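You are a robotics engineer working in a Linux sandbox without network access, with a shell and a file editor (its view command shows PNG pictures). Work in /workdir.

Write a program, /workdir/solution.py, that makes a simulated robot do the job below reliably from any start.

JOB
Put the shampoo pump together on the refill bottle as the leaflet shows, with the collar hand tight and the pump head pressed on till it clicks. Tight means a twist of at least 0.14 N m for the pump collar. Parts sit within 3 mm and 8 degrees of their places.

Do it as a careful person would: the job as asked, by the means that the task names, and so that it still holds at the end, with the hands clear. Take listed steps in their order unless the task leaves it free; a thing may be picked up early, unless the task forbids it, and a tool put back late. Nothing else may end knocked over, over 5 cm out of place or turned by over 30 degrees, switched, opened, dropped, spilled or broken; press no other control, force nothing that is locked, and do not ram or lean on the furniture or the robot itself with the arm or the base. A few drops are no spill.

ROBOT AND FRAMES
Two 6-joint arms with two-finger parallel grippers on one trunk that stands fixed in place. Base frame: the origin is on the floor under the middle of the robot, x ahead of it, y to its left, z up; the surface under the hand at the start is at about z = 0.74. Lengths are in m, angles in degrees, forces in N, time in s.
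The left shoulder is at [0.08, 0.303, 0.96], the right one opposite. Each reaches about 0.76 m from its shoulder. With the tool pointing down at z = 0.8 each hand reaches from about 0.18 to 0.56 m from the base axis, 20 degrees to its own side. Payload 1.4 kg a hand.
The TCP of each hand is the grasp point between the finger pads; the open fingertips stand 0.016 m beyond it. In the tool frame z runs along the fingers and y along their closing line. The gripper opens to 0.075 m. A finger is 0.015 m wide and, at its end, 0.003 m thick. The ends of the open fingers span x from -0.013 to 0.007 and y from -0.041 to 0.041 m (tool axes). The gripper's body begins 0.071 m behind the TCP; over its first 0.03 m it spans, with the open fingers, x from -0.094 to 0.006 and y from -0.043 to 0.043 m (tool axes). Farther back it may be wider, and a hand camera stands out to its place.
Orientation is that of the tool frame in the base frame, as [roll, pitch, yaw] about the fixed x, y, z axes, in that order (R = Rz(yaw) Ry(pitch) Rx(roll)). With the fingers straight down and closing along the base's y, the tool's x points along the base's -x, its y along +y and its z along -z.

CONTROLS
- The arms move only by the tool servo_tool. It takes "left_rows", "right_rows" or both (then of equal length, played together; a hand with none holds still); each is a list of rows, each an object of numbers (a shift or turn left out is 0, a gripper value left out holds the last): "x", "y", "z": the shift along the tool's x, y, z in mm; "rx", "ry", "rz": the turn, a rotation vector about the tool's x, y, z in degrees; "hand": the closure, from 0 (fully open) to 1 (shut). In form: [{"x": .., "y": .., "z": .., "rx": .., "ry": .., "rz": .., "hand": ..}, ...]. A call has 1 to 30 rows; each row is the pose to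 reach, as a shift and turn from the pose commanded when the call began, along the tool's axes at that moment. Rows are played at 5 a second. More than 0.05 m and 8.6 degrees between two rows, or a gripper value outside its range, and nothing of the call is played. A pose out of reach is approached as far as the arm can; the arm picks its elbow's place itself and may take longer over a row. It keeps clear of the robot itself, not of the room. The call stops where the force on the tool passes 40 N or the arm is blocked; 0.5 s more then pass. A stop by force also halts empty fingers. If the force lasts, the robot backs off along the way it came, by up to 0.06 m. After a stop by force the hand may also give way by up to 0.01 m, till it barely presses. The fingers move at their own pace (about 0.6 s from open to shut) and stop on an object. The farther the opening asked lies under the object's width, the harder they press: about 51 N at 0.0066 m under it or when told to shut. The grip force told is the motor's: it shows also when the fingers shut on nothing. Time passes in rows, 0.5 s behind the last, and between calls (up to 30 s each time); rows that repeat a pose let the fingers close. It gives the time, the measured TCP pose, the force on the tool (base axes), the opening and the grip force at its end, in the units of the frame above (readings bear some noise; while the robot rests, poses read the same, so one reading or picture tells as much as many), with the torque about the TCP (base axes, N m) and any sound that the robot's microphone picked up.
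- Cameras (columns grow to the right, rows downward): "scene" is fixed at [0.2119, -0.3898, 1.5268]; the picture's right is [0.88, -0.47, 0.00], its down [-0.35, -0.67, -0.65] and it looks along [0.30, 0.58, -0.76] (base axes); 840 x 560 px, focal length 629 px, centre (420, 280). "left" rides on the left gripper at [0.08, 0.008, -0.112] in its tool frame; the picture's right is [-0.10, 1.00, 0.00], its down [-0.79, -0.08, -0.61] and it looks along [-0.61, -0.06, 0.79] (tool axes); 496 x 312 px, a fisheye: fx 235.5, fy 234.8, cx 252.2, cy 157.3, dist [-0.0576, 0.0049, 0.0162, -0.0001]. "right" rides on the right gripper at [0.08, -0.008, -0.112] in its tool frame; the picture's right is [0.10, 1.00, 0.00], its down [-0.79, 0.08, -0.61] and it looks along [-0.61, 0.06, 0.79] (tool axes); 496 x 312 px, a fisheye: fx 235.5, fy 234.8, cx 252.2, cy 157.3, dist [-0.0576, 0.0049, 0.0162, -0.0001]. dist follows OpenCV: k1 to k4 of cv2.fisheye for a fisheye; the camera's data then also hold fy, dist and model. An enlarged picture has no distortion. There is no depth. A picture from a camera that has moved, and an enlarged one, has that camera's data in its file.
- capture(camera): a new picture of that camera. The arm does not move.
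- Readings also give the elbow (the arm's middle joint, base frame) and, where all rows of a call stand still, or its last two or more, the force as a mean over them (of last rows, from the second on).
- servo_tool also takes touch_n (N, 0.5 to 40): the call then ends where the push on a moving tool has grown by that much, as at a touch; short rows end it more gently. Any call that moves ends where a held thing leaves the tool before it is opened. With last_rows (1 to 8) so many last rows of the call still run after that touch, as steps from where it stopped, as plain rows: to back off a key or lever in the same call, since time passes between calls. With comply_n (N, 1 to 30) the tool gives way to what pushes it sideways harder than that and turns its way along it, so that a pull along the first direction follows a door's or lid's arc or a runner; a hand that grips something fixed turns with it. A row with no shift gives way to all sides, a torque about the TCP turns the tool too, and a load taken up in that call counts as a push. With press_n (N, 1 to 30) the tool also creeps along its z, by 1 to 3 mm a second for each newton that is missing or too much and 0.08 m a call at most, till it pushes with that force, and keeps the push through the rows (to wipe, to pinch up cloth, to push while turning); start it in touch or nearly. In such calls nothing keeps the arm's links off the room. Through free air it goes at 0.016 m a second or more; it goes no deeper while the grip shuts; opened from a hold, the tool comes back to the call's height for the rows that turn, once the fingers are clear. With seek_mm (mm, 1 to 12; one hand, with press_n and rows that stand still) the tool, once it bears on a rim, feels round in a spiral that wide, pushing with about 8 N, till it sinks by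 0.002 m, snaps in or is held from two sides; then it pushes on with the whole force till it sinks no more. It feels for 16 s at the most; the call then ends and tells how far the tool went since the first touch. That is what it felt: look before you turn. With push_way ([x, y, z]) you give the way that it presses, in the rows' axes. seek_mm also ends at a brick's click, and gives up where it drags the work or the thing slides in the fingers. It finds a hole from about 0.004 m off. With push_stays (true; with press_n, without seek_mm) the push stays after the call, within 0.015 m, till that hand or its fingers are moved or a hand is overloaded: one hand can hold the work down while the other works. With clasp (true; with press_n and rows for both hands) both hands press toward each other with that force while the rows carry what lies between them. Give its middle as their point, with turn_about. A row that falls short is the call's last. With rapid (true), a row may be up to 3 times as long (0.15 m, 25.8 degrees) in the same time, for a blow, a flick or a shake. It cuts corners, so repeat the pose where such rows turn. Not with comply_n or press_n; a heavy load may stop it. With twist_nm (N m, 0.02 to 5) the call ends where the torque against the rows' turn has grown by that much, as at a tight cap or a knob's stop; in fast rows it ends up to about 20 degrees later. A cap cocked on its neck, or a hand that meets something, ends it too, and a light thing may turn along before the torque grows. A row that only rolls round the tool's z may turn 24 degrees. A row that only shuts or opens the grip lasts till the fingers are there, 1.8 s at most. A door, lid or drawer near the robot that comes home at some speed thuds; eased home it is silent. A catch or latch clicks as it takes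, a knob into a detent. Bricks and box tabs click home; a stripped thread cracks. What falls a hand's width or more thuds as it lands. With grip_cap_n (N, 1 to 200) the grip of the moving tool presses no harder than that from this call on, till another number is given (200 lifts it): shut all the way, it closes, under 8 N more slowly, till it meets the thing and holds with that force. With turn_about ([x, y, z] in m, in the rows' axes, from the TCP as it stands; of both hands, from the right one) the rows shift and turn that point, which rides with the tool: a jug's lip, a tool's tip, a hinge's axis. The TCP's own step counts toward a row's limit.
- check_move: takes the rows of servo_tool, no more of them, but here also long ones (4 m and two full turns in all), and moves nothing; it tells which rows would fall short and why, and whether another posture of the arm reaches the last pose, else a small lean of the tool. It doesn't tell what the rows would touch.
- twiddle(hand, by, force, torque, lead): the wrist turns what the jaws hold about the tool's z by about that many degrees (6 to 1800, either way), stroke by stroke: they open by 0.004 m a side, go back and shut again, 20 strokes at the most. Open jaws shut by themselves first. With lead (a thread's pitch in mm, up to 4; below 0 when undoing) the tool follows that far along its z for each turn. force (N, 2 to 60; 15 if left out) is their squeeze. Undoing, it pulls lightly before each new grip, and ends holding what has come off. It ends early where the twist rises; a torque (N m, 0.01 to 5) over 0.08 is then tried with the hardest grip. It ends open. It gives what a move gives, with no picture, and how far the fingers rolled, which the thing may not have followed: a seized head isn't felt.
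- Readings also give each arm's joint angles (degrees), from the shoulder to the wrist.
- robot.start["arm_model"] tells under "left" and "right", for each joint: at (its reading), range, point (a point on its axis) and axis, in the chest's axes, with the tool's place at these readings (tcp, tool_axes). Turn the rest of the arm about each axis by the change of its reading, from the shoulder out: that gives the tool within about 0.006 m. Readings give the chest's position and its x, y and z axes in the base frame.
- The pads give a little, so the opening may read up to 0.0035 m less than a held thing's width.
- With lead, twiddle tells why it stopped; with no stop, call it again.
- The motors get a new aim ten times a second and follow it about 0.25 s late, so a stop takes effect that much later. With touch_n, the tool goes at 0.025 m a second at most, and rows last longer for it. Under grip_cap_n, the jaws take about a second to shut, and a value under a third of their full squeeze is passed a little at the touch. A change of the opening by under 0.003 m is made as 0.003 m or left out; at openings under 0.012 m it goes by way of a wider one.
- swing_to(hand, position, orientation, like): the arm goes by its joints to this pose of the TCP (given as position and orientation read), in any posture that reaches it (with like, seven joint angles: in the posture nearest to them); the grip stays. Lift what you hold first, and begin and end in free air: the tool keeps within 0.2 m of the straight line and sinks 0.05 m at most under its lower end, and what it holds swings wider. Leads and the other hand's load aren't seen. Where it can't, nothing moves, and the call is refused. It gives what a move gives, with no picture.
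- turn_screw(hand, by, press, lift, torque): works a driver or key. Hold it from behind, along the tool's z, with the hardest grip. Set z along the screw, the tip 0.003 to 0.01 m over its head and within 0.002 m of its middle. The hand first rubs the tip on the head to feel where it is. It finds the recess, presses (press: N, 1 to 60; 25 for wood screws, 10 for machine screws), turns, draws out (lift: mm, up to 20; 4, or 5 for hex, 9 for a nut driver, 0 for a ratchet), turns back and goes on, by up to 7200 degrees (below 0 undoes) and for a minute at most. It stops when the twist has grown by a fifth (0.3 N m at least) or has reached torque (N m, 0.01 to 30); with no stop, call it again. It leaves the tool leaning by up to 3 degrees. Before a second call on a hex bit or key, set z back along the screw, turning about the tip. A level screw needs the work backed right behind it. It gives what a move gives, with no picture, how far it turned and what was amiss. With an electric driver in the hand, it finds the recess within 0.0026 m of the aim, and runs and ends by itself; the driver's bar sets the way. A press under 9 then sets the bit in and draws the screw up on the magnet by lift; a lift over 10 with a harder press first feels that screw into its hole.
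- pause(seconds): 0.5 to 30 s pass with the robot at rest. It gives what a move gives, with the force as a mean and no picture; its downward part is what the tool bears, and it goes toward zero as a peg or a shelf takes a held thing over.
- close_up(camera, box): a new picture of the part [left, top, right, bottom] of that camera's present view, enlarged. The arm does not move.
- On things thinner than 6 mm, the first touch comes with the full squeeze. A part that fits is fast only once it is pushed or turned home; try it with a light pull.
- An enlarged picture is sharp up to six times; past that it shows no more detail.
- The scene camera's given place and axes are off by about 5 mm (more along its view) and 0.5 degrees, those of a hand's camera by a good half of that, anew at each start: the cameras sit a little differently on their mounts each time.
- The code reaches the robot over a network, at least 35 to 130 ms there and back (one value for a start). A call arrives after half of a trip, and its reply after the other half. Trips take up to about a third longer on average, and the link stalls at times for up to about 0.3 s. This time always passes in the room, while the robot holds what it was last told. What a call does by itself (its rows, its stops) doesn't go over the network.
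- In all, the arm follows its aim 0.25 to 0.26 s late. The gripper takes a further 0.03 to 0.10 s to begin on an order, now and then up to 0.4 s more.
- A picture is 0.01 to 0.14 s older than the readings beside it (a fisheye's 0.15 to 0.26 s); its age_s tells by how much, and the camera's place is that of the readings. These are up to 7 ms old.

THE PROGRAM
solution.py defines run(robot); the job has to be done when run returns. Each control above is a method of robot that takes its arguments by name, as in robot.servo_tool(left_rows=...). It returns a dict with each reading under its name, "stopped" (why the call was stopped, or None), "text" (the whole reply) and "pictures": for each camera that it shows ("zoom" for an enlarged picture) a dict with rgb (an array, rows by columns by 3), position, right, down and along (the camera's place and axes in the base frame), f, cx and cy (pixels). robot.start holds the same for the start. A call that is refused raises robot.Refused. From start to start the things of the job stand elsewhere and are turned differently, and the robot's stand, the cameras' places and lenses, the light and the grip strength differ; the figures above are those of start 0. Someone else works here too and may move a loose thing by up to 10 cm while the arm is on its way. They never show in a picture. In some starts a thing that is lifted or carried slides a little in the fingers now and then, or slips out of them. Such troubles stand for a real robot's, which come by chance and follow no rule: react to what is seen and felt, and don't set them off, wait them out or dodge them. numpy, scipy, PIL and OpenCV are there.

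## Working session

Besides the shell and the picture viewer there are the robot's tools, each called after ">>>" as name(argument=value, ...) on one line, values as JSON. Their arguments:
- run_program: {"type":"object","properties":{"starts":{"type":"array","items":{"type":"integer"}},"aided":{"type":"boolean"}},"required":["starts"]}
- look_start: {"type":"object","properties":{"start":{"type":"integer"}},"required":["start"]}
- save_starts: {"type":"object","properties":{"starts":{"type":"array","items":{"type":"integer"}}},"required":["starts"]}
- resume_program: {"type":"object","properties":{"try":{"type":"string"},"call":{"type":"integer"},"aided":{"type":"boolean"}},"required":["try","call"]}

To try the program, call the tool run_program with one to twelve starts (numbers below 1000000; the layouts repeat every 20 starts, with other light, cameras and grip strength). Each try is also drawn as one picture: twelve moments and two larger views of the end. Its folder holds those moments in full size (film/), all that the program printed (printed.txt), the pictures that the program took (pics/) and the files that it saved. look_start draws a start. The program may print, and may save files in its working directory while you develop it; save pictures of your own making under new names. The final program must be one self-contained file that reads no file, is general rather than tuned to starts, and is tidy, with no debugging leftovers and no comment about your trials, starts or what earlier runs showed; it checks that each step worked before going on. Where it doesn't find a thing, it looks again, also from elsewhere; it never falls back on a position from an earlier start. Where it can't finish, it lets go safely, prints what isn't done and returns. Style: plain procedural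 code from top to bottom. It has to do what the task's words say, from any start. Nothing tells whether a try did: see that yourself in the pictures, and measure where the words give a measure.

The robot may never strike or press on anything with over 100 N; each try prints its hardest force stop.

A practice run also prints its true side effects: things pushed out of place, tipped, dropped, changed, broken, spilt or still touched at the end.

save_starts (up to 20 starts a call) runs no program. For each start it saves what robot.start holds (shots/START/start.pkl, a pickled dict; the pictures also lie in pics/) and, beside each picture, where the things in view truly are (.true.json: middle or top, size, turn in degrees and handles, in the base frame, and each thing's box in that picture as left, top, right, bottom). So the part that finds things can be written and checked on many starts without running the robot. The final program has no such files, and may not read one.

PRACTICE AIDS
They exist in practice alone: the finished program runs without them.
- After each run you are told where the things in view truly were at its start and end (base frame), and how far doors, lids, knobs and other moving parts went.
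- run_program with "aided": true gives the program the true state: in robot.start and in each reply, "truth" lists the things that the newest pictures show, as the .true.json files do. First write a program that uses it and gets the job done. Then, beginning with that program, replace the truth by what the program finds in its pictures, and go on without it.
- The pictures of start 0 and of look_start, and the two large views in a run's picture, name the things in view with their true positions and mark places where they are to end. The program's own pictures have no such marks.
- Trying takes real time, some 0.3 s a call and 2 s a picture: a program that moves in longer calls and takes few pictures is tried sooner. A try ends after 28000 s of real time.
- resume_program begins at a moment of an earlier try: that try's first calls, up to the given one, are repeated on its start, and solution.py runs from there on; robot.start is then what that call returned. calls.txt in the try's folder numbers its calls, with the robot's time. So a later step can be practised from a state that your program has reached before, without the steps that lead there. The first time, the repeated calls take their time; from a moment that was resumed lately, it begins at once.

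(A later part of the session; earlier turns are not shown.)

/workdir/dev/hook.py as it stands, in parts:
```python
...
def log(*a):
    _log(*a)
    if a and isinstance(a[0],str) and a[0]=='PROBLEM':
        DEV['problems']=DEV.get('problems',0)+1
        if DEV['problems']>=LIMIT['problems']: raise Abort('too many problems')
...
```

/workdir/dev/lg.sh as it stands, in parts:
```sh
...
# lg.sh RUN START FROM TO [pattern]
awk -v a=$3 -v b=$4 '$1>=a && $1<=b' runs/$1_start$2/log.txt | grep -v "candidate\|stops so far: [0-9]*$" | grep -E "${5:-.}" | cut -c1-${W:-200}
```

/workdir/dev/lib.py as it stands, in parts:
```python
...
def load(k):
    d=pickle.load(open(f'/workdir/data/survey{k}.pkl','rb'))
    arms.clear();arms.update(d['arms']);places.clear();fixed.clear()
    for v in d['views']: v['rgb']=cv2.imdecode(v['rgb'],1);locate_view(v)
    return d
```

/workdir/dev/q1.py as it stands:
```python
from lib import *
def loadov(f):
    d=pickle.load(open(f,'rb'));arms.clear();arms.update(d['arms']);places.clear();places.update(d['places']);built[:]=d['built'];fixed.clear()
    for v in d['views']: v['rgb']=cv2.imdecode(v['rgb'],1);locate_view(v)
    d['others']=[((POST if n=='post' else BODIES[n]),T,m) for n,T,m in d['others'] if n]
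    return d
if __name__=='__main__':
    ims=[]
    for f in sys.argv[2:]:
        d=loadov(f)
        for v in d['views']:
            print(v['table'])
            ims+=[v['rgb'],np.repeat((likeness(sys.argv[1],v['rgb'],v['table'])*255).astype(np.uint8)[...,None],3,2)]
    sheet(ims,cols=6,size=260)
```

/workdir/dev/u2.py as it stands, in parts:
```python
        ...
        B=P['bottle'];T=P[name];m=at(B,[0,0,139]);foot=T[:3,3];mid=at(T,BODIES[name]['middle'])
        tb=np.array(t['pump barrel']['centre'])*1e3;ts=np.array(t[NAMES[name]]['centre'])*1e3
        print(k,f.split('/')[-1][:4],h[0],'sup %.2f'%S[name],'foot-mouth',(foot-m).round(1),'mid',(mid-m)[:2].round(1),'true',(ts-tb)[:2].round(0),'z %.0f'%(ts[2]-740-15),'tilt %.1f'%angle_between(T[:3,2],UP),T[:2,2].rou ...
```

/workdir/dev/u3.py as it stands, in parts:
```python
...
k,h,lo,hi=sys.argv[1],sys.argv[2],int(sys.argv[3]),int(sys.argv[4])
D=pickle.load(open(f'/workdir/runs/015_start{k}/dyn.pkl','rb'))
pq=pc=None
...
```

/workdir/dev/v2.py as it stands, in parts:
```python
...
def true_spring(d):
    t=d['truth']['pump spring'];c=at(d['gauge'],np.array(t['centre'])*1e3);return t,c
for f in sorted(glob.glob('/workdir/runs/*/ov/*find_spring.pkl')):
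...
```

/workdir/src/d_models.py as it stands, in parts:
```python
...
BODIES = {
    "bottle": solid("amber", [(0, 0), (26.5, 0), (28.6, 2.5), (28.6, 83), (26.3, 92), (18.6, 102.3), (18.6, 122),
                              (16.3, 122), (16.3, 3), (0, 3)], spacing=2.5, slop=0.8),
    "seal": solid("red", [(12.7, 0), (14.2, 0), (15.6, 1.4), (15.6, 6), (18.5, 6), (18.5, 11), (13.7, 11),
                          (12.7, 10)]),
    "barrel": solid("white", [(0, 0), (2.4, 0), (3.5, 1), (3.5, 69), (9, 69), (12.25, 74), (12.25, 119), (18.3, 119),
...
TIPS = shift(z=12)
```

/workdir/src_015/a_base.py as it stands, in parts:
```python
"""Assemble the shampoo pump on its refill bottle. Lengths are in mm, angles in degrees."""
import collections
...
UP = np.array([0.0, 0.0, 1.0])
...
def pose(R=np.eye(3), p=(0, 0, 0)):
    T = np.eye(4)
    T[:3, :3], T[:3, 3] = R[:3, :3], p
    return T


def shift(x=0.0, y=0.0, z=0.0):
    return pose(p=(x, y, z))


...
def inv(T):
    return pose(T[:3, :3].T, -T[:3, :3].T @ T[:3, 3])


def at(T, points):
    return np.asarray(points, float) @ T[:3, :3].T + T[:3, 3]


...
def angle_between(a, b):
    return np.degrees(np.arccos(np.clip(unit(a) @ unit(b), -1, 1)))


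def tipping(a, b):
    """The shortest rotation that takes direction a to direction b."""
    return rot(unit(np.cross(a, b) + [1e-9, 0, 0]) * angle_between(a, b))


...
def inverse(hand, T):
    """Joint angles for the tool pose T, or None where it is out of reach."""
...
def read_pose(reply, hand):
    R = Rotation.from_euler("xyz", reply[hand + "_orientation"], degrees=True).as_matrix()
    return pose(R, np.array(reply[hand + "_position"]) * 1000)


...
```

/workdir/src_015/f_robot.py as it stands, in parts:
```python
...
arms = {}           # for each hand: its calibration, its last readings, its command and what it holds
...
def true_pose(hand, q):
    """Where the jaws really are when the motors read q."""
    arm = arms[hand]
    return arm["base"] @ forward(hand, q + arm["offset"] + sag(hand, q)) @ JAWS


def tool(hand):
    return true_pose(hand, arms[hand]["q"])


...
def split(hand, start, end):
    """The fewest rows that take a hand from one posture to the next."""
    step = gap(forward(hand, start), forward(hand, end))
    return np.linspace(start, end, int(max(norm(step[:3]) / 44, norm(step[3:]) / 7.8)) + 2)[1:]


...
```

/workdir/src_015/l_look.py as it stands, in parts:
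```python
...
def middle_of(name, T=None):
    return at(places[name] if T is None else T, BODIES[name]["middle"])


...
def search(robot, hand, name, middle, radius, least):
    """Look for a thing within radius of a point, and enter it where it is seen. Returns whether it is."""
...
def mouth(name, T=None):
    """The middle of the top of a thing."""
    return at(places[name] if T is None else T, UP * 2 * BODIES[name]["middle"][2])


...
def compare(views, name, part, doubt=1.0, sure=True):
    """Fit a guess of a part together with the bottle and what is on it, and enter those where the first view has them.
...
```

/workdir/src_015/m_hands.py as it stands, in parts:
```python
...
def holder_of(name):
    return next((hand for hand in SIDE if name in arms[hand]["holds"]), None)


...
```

```bash
cd /workdir/dev; cat > v4.py <<'E'
from q1 import *
import re
for k in sys.argv[1:]:
    run=f'/workdir/runs/015_start{k}'
    L=open(run+'/log.txt').read();i=L.index('grasp spring');call=int(re.search(r'\n(\d+) \d+s gripped',L[i:]).group(1))
    dyn={c:r for c,n,cm,r in pickle.load(open(run+'/dyn.pkl','rb'))}
    H0=None
    for f in sorted(glob.glob(run+'/ov/*fit_bottle*_spring.pkl'))[:14]:
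        d=loadov(f);t=d['truth'];h=holder_of('spring')
        if not h: continue
        if H0 is None:
            G=true_pose(h,inverse(h,read_pose(dyn[call],h)));z=G[2,:3].copy();z[1]=0
            H0=arms[h]['holds']['spring'];z*=np.sign(z@H0[:3,2]);m=at(H0,BODIES['spring']['middle'])
            print(k,'anchor vs first hold %.1f'%angle_between(z,H0[:3,2]))
            H0=pose(tipping(H0[:3,2],z)@H0[:3,:3],m)@shift(*-BODIES['spring']['middle'])
        T=tool(h)@H0;V=d['views']
        for v in V: v['doubt']=np.array([1,1,1,.12,.12,.12])
        t0=time.time()
        P,s=compare(V,'spring',(BODIES['spring'],T,tool(h)@TIPS,np.array([2.5,.3,2.5,.01,.01,.01])),1,False)
        m=mouth('barrel');old=d['result'][0];om=at(old['bottle'],[0,0,139])
        tb=np.array(t['pump barrel']['centre'])*1e3;ts=np.array(t['pump spring']['centre'])*1e3
        print(k,f.split('/')[-1][:4],'sup %.2f old %.2f'%(s,d['result'][1]['spring']),'pred tilt %.1f true'%angle_between(T[:3,2],UP),t['pump spring']['tilt'],'bt',t['refill bottle']['tilt'],'| foot',(P[:3,3]-m).round(1),'old',(old['spring'][:3,3]-om).round(1),'mid',(middle_of('spring',P)-m)[:2].round(1),'true',(ts-tb)[:2].round(0),'z %.0f'%(ts[2]-740-15-139),'dH',(inv(tool(h))@P)[:3,3].round(1)-H0[:3,3].round(1),flush=True)
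E
python3 v4.py 31 22 25 36 20 29 33
```

```text
31 anchor vs first hold 3.2
31 0197 sup 0.47 old 0.60 pred tilt 3.2 true 3 bt 0 | foot [-0.9 -3.3 18.1] old [-0.9 -3.4 18.3] mid [-0.1 -3.3] true [ 0. -3.] z 18 dH [-0.4  0.1 -1.7]
31 0203 sup 0.43 old 0.59 pred tilt 2.3 true 2 bt 0 | foot [-1.7 -1.3  6.7] old [-2.1  0.   0.5] mid [-1.6 -0.8] true [-2. -1.] z 5 dH [-1.1  0.1 -3.1]
31 0207 sup 0.59 old 0.62 pred tilt 6.0 true 6 bt 0 | foot [ 0.3  0.  11. ] old [ 0.7  1.8 10.9] mid [0.6 1.6] true [1. 2.] z 10 dH [-0.4  0.1 -2.4]
31 0214 sup 0.46 old 0.51 pred tilt 5.9 true 5 bt 0 | foot [-0.2 -2.4  7.2] old [ 0.1 -0.5  7.5] mid [ 0.2 -0.8] true [ 0. -1.] z 6 dH [-0.7 -0.  -2.7]
31 0217 sup 0.65 old 0.58 pred tilt 7.6 true 7 bt 3 | foot [ 0.9 -2.8 -2. ] old [-1.8 -1.2 -0.9] mid [ 0.9 -0.9] true [ 2. -3.] z 0 dH [ 1.1  0.3 -1.8]
31 0220 sup 0.46 old 0.42 pred tilt 7.2 true 7 bt 0 | foot [ 2.2 -5.3  5.5] old [ 2.9 -3.2  3.5] mid [ 2.4 -3.5] true [ 2. -4.] z 5 dH [-0.2  0.1 -2.8]
31 0223 sup 0.47 old 0.54 pred tilt 5.9 true 6 bt 0 | foot [ 0.1 -2.2 10. ] old [ 0.9  0.2 10.1] mid [ 0.4 -0.7] true [0. 0.] z 9 dH [ 0.   0.1 -3. ]
31 0226 sup 0.46 old 0.56 pred tilt 7.0 true 7 bt 2 | foot [-1.  -4.7 -2.4] old [-0.7 -1.9 -1.6] mid [-0.5 -3. ] true [ 1. -4.] z 0 dH [ 1.4  0.3 -0.5]
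31 0229 sup 0.52 old 0.60 pred tilt 6.8 true 7 bt 0 | foot [ 1.6 -6.3  8.4] old [ 1.6 -4.5  8.4] mid [ 2.1 -4.6] true [ 2. -5.] z 7 dH [ 0.1  0.2 -3.8]
31 0232 sup 0.43 old 0.48 pred tilt 6.5 true 6 bt 0 | foot [ 1.9 -0.5  3.8] old [1.5 1.4 3.7] mid [1.8 1.2] true [1. 1.] z 5 dH [ 1.   0.1 -1.5]
31 0239 sup 0.54 old 0.54 pred tilt 6.3 true 6 bt 0 | foot [-0.3 -1.9  8. ] old [-0.8 -1.   8.1] mid [-0.5 -0.3] true [-1. -1.] z 7 dH [ 0.2  0.2 -3.5]
31 0242 sup 0.56 old 0.61 pred tilt 7.2 true 6 bt 3 | foot [ 1.8 -2.4 -2.4] old [ 1.5 -1.2 -2.3] mid [ 1.  -0.7] true [ 2. -3.] z 0 dH [ 0.7  0.  -1.3]
31 0245 sup 0.43 old 0.46 pred tilt 6.8 true 6 bt 0 | foot [ 6.6 -7.8  7.4] old [ 6.6 -7.2  7.5] mid [ 5.9 -6.2] true [ 6. -7.] z 7 dH [ 0.2  0.1 -2.9]
31 0248 sup 0.54 old 0.61 pred tilt 4.1 true 4 bt 0 | foot [-1.5 -1.7  6.6] old [-1.9 -1.2  7. ] mid [-1.4 -0.6] true [-2. -1.] z 6 dH [ 0.5  0.2 -3.2]
22 anchor vs first hold 3.0
22 0224 sup 0.50 old 0.48 pred tilt 3.0 true 3 bt 0 | foot [-2.9 -1.8 16.8] old [-2.5 -1.5 16.8] mid [-2.1 -1.7] true [-3. -3.] z 17 dH [ 2.8  0.  -3. ]
22 0228 sup 0.40 old 0.50 pred tilt 1.6 true 1 bt 0 | foot [-0.2  0.4  4.2] old [0.1 2.9 5.9] mid [0.2 0.4] true [0. 0.] z 6 dH [ 3.3 -0.2 -1.5]
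22 0234 sup 0.47 old 0.54 pred tilt 2.3 true 2 bt 0 | foot [-1.3 -3.   7.5] old [-1.1 -1.3  7.6] mid [-1.  -2.5] true [-2. -3.] z 7 dH [ 3.   0.  -3.1]
22 0241 sup 0.52 old 0.56 pred tilt 1.8 true 1 bt 0 | foot [ 0.3 -2.1  6.4] old [ 0.2 -0.9  6.3] mid [ 0.4 -1.7] true [ 0. -2.] z 6 dH [ 3.   0.  -3.1]
22 0244 sup 0.59 old 0.60 pred tilt 1.3 true 2 bt 0 | foot [ 0.8 -1.5 -1.8] old [-1.9 -0.4 -0.9] mid [ 0.8 -1.1] true [ 1. -2.] z 0 dH [ 3.4  0.  -2.3]
22 0247 sup 0.54 old 0.53 pred tilt 1.2 true 1 bt 0 | foot [ 0.3 -1.1  6.8] old [ 0.2 -0.6  6.7] mid [ 0.4 -0.8] true [ 0. -1.] z 6 dH [ 2.9  0.1 -3.9]
22 0250 sup 0.51 old 0.63 pred tilt 1.1 true 5 bt 0 | foot [ 2.4  0.5 -6.3] old [ 0.5  0.4 -6. ] mid [2.2 0.4] true [2. 0.] z -5 dH [ 2.7  0.1 -2.8]
22 0253 sup 0.45 old 0.57 pred tilt 1.1 true 5 bt 0 | foot [ 1.9 -1.4  7.8] old [ 0.8 -1.2  8.3] mid [ 1.7 -1.5] true [ 1. -2.] z 8 dH [ 3.2  0.1 -3.5]
22 0257 sup 0.38 old 0.50 pred tilt 5.4 true 1 bt 0 | foot [ 2.5 -1.3  5.1] old [-0.1 -1.3  5.8] mid [ 1.  -1.4] true [-1. -2.] z 6 dH [ 2.7  0.1 -2.7]
22 0264 sup 0.40 old 0.48 pred tilt 5.7 true 1 bt 0 | foot [ 1.3 -1.6  7.6] old [ 0.5 -1.4  7.8] mid [-0.2 -1.6] true [-1. -2.] z 7 dH [ 3.3  0.1 -3.8]
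22 0271 sup 0.33 old 0.64 pred tilt 4.5 true 2 bt 0 | foot [ 0.9 -0.2  5. ] old [-1.5  0.9  6.8] mid [-0.2 -0.4] true [-2. -1.] z 6 dH [ 2.8  0.  -2.8]
22 0278 sup 0.38 old 0.57 pred tilt 5.7 true 2 bt 0 | foot [ 2.3 -1.   5.5] old [ 0.4 -0.1  7.1] mid [ 0.9 -0.6] true [-1. -1.] z 7 dH [ 2.8  0.2 -3. ]
22 0281 sup 0.40 old 0.60 pred tilt 5.6 true 3 bt 1 | foot [ 2.5 -2.2 -1.6] old [-0.2 -1.3 -1.4] mid [ 1.2 -1.7] true [ 0. -3.] z 0 dH [ 2.6 -0.1 -2.7]
22 0284 sup 0.40 old 0.61 pred tilt 5.4 true 3 bt 0 | foot [ 1.8 -2.8  8.3] old [ 1.1 -2.1  8.8] mid [ 0.6 -2.2] true [ 1. -2.] z 8 dH [ 3.4  0.1 -4. ]
25 anchor vs first hold 0.1
25 0201 sup 0.66 old 0.69 pred tilt 0.3 true 1 bt 0 | foot [-0.7 -3.5 15.1] old [-0.7 -3.5 15.1] mid [-0.6 -3.5] true [ 0. -3.] z 15 dH [ 1.   0.1 -1.7]
25 0204 sup 0.51 old 0.61 pred tilt 0.5 true 1 bt 0 | foot [-1.7 -2.   5.8] old [-1.5 -1.6  5.8] mid [-1.5 -2.1] true [-1. -2.] z 5 dH [ 1.   0.1 -2.8]
25 0207 sup 0.54 old 0.53 pred tilt 0.4 true 0 bt 0 | foot [-0.7 -1.3  5. ] old [-0.6 -1.1  4.9] mid [-0.7 -1.2] true [0. 0.] z 4 dH [ 0.9 -0.2 -2.4]
25 0210 sup 0.54 old 0.63 pred tilt 0.9 true 1 bt 1 | foot [ 1.9  0.3 -0.3] old [ 2.1  2.3 -0.6] mid [1.7 0.3] true [3. 0.] z 0 dH [ 1.2  0.  -1.9]
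25 0213 sup 0.48 old 0.53 pred tilt 0.9 true 1 bt 0 | foot [2.4 0.7 9.4] old [ 2.5  2.4 10. ] mid [2.2 0.7] true [2. 0.] z 9 dH [ 0.9  0.1 -2.6]
25 0219 sup 0.53 old 0.58 pred tilt 4.6 true 4 bt 0 | foot [-1.2 -2.9  5.9] old [-1.1 -1.2  6.2] mid [-0.9 -1.7] true [-2. -2.] z 5 dH [ 1.1  0.1 -3.6]
25 0224 sup 0.51 old 0.56 pred tilt 4.4 true 4 bt 0 | foot [-0.6 -2.3 -0.4] old [-0.4 -0.4  5.2] mid [-0.4 -1.2] true [-1. -1.] z 4 dH [2.9 0.2 1.2]
25 0227 sup 0.62 old 0.59 pred tilt 4.0 true 3 bt 0 | foot [  0.2  -0.9 -11.7] old [  0.9   0.9 -11.7] mid [0.4 0.1] true [0. 1.] z -12 dH [ 1.2  0.1 -3.1]
36 anchor vs first hold 3.2
36 0191 sup 0.59 old 0.58 pred tilt 3.3 true 3 bt 0 | foot [-4.8 -5.1 15.1] old [-4.6 -5.2 15.1] mid [-4. -5.] true [-4. -6.] z 15 dH [ 0.1  0.  -1.2]
36 0196 sup 0.58 old 0.57 pred tilt 1.5 true 2 bt 0 | foot [0.1 0.  5.9] old [ 0.3 -0.   6.1] mid [ 0.5 -0. ] true [1. 0.] z 7 dH [ 0.4 -0.2 -0.1]
36 0199 sup 0.60 old 0.58 pred tilt 1.4 true 2 bt 2 | foot [ 3.4  1.5 -1.7] old [ 2.5  1.5 -1.7] mid [3.  1.4] true [5. 1.] z 0 dH [0.1 0.  0.4]
36 0202 sup 0.49 old 0.58 pred tilt 1.2 true 2 bt 0 | foot [8.6 0.2 5.8] old [7.9 0.1 5.8] mid [8.3 0. ] true [ 9. -1.] z 8 dH [-0.4  0.   0.4]
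36 0208 sup 0.56 old 0.56 pred tilt 2.1 true 2 bt 0 | foot [ 0.8 -0.7  8.4] old [ 0.9 -0.7  8.3] mid [ 0.3 -0.8] true [ 0. -1.] z 8 dH [ 0.   0.  -0.8]
36 0215 sup 0.64 old 0.63 pred tilt 1.6 true 2 bt 0 | foot [-1.7 -1.5  6.9] old [-1.5 -1.5  6.8] mid [-1.3 -1.6] true [-1. -2.] z 7 dH [-0.2 -0.1 -0.9]
36 0219 sup 0.50 old 0.68 pred tilt 1.4 true 2 bt 0 | foot [-0.3  0.7  4.5] old [0.4 0.3 5.5] mid [-0.1  0.4] true [0. 0.] z 5 dH [0.4 0.  0. ]
36 0224 sup 0.51 old 0.58 pred tilt 5.1 true 6 bt 0 | foot [-1.  -0.5  6.5] old [-0.6 -0.8  6.5] mid [ 0.1 -1.2] true [ 0. -1.] z 6 dH [-0.1 -0.1 -1.1]
36 0227 sup 0.53 old 0.54 pred tilt 3.9 true 5 bt 0 | foot [  0.6   0.9 -13.9] old [  1.6   0.4 -14. ] mid [1.4 0.3] true [1. 0.] z -14 dH [-0.4  0.  -0.5]
20 anchor vs first hold 2.4
20 0192 sup 0.67 old 0.69 pred tilt 2.1 true 2 bt 0 | foot [ 3.7 -1.1 17.3] old [ 3.5 -1.1 17.3] mid [ 4.2 -0.9] true [ 4. -1.] z 17 dH [-1.1 -0.1  1. ]
20 0195 sup 0.60 old 0.62 pred tilt 0.4 true 0 bt 0 | foot [-0.2 -0.2  5. ] old [-0.3 -0.3  5.1] mid [-0.1 -0.1] true [-1.  0.] z 5 dH [-0.8 -0.1  0.9]
20 0198 sup 0.39 old 0.46 pred tilt 0.5 true 1 bt 0 | foot [ -0.4  -0.5 -15.9] old [ -0.2  -0.7 -15.9] mid [-0.5 -0.5] true [ 0. -1.] z -16 dH [-0.5  0.   0.5]
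29 anchor vs first hold 0.7
29 0200 sup 0.48 old 0.58 pred tilt 1.0 true 1 bt 0 | foot [-0.6 -2.3 14.1] old [-0.2 -2.5 13.7] mid [-0.3 -2.3] true [-1. -3.] z 14 dH [-0.3  0.1 -2.3]
29 0203 sup 0.53 old 0.64 pred tilt 2.3 true 2 bt 0 | foot [-2.  -1.6  8.8] old [-1.6 -1.6  8.5] mid [-1.4 -1.9] true [-2. -3.] z 8 dH [-0.1  0.2 -2.6]
29 0206 sup 0.52 old 0.54 pred tilt 2.9 true 3 bt 0 | foot [-1.   0.1  7.4] old [-0.6  0.6  7. ] mid [-0.3 -0.2] true [-1. -1.] z 7 dH [-0.1  0.  -2.8]
29 0209 sup 0.55 old 0.59 pred tilt 2.1 true 2 bt 0 | foot [  0.5   0.1 -12.2] old [  1.    0.1 -12.2] mid [ 1.  -0.1] true [ 1. -1.] z -11 dH [ 0.7  0.1 -1.7]
33 anchor vs first hold 1.3
33 0198 sup 0.67 old 0.71 pred tilt 1.4 true 0 bt 0 | foot [-5.2 -1.4 17.3] old [-4.9 -1.5 17.2] mid [-4.9 -1.4] true [-6. -2.] z 17 dH [ 1.6  0.1 -1.6]
33 0202 sup 0.55 old 0.62 pred tilt 2.0 true 1 bt 0 | foot [-0.8  0.   6.2] old [-0.6 -0.1  6.1] mid [-0.4 -0.2] true [-1.  0.] z 6 dH [ 1.6  0.1 -2. ]
33 0205 sup 0.36 old 0.55 pred tilt 1.4 true 1 bt 0 | foot [ 0.2  0.8 -9. ] old [  1.1   0.8 -11.5] mid [0.4 0.5] true [1. 1.] z -11 dH [ 1.2  0.2 -3.9]
```

```bash
cd /workdir/dev; sed -e 's/np.array(\[2.5,.3,2.5,.01,.01,.01\])),1,False)/np.array([2.5,.3,2.5,.01,float(os.environ["D"]),.01])),1,False);e=gap(H0,inv(tool(h))@P)[4];acc+=e;H0=inv(tool(h))@P;out.append("%.1f\/%.0f(%.1f,%.2f)"%(angle_between(P[:3,2],UP),t["pump spring"]["tilt"],acc,s));continue/' -e 's/^    H0=None/    H0=None;acc=0;out=[]/' -e "s/^            print(k,'anchor.*//" v4.py > v5.py; echo "    print(k,*out)" >> v5.py; for D in 0.3 0.8 8; do echo D $D; D=$D python3 v5.py 31 22 25 36 20 29 33; done
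```

```text
D 0.3
31 3.2/3(0.0,0.47) 2.3/2(-0.0,0.41) 6.0/6(-0.0,0.59) 5.9/5(-0.0,0.46) 7.6/7(-0.0,0.66) 7.2/7(-0.1,0.50) 5.9/6(-0.1,0.46) 7.0/7(-0.1,0.54) 6.8/7(-0.0,0.52) 6.5/6(-0.0,0.44) 6.3/6(0.0,0.53) 7.2/6(-0.0,0.59) 6.8/6(-0.0,0.42) 4.1/4(0.0,0.55)
22 2.9/3(-0.1,0.50) 1.5/1(-0.1,0.40) 2.3/2(-0.2,0.47) 1.7/1(-0.3,0.52) 1.3/2(-0.2,0.59) 1.2/1(-0.1,0.54) 1.2/5(-0.1,0.54) 1.2/5(-0.1,0.43) 5.5/1(-0.1,0.39) 5.9/1(-0.1,0.45) 4.7/2(-0.1,0.44) 5.8/2(-0.1,0.45) 5.7/3(-0.1,0.39) 5.5/3(-0.1,0.48)
25 0.3/1(-0.0,0.66) 0.5/1(-0.0,0.48) 0.4/0(-0.0,0.53) 0.9/1(-0.0,0.51) 0.9/1(-0.1,0.50) 4.6/4(-0.1,0.53) 4.4/4(-0.1,0.55) 4.0/3(-0.1,0.61)
36 3.3/3(-0.0,0.59) 1.4/2(-0.1,0.58) 1.5/2(-0.0,0.60) 1.1/2(0.0,0.48) 2.1/2(0.0,0.55) 1.5/2(-0.0,0.64) 1.4/2(-0.0,0.49) 5.1/6(-0.1,0.50) 3.8/5(-0.1,0.55)
20 2.1/2(0.0,0.67) 0.4/0(-0.0,0.60) 0.5/1(-0.0,0.38)
29 1.0/1(-0.0,0.48) 2.3/2(-0.0,0.53) 2.9/3(-0.0,0.53) 2.1/2(-0.0,0.58)
33 1.3/0(-0.1,0.67) 1.9/1(-0.1,0.56) 1.3/1(-0.1,0.39)
D 0.8
31 3.2/3(-0.0,0.47) 2.3/2(-0.0,0.41) 6.0/6(-0.1,0.59) 5.9/5(-0.1,0.46) 7.6/7(-0.2,0.64) 7.2/7(-0.4,0.48) 5.9/6(-0.5,0.46) 6.9/7(-0.3,0.57) 6.9/7(0.1,0.52) 6.5/6(0.2,0.44) 6.2/6(0.3,0.52) 7.2/6(0.1,0.59) 6.7/6(0.1,0.42) 4.1/4(0.5,0.57)
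22 2.6/3(-0.3,0.50) 0.8/1(-0.8,0.40) 2.1/2(-0.8,0.47) 1.6/1(-0.8,0.52) 1.3/2(-0.4,0.59) 1.2/1(0.0,0.54) 0.9/5(0.2,0.55) 0.9/5(0.2,0.47) 5.0/1(0.4,0.36) 5.3/1(0.5,0.47) 3.8/2(0.7,0.41) 4.8/2(1.0,0.48) 4.4/3(1.4,0.43) 3.8/3(2.0,0.56)
25 0.2/1(-0.1,0.66) 0.5/1(-0.1,0.50) 0.4/0(-0.2,0.53) 1.0/1(-0.1,0.52) 1.2/1(-0.4,0.51) 4.5/4(-0.2,0.53) 4.4/4(-0.2,0.55) 4.0/3(-0.2,0.64)
36 3.1/3(-0.2,0.60) 1.2/2(-0.3,0.58) 1.6/2(-0.1,0.60) 1.0/2(0.2,0.49) 2.0/2(0.1,0.54) 1.5/2(-0.1,0.64) 1.3/2(-0.2,0.49) 4.9/6(-0.3,0.50) 3.7/5(-0.3,0.54)
20 2.1/2(0.0,0.67) 0.4/0(-0.0,0.60) 0.5/1(-0.0,0.38)
29 0.9/1(-0.1,0.48) 2.3/2(-0.1,0.53) 2.8/3(-0.1,0.53) 2.0/2(-0.1,0.60)
33 0.9/0(-0.4,0.68) 1.5/1(-0.7,0.56) 1.0/1(-0.8,0.42)
D 8
31 3.3/3(0.1,0.50) 2.3/2(-0.4,0.42) 6.0/6(-0.3,0.59) 5.9/5(-0.4,0.44) 10.7/7(8.2,0.54) 7.3/7(-0.8,0.41) 5.9/6(-1.7,0.46) 7.0/7(-0.1,0.56) 7.3/7(1.4,0.53) 6.5/6(2.2,0.48) 6.1/6(2.1,0.56) 7.7/6(-0.9,0.63) 6.8/6(-0.0,0.39) 4.5/4(2.0,0.56)
22 1.8/3(-1.2,0.48) 0.1/1(-1.6,0.43) 2.2/2(-1.5,0.47) 1.8/1(-1.6,0.49) 1.4/2(0.3,0.56) 1.5/1(0.5,0.56) 1.8/5(2.8,0.56) 4.3/5(5.4,0.55) 0.3/1(5.6,0.51) 1.3/1(4.5,0.54) 0.3/2(4.8,0.55) 2.2/2(4.5,0.57) 2.7/3(4.7,0.57) 2.6/3(4.7,0.59)
25 0.1/1(-0.4,0.64) 0.5/1(0.0,0.49) 0.4/0(-0.3,0.53) 0.7/1(0.2,0.51) 2.0/1(-1.2,0.50) 4.6/4(-0.1,0.54) 4.4/4(-0.2,0.55) 4.0/3(-0.6,0.64)
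36 2.2/3(-1.1,0.60) 1.0/2(-0.5,0.57) 0.6/2(1.7,0.50) 1.5/2(2.5,0.58) 3.4/2(-1.3,0.57) 1.0/2(-0.7,0.64) 1.2/2(-1.0,0.50) 4.1/6(-1.4,0.53) 4.0/5(0.1,0.52)
20 2.2/2(0.1,0.66) 0.4/0(-0.1,0.60) 0.7/1(-0.2,0.38)
29 2.7/1(-3.7,0.58) 4.1/2(-6.2,0.50) 2.7/3(-5.3,0.44) 2.2/2(-4.0,0.58)
33 0.1/0(-1.4,0.69) 1.2/1(-1.1,0.56) 3.0/1(-3.8,0.42)
```

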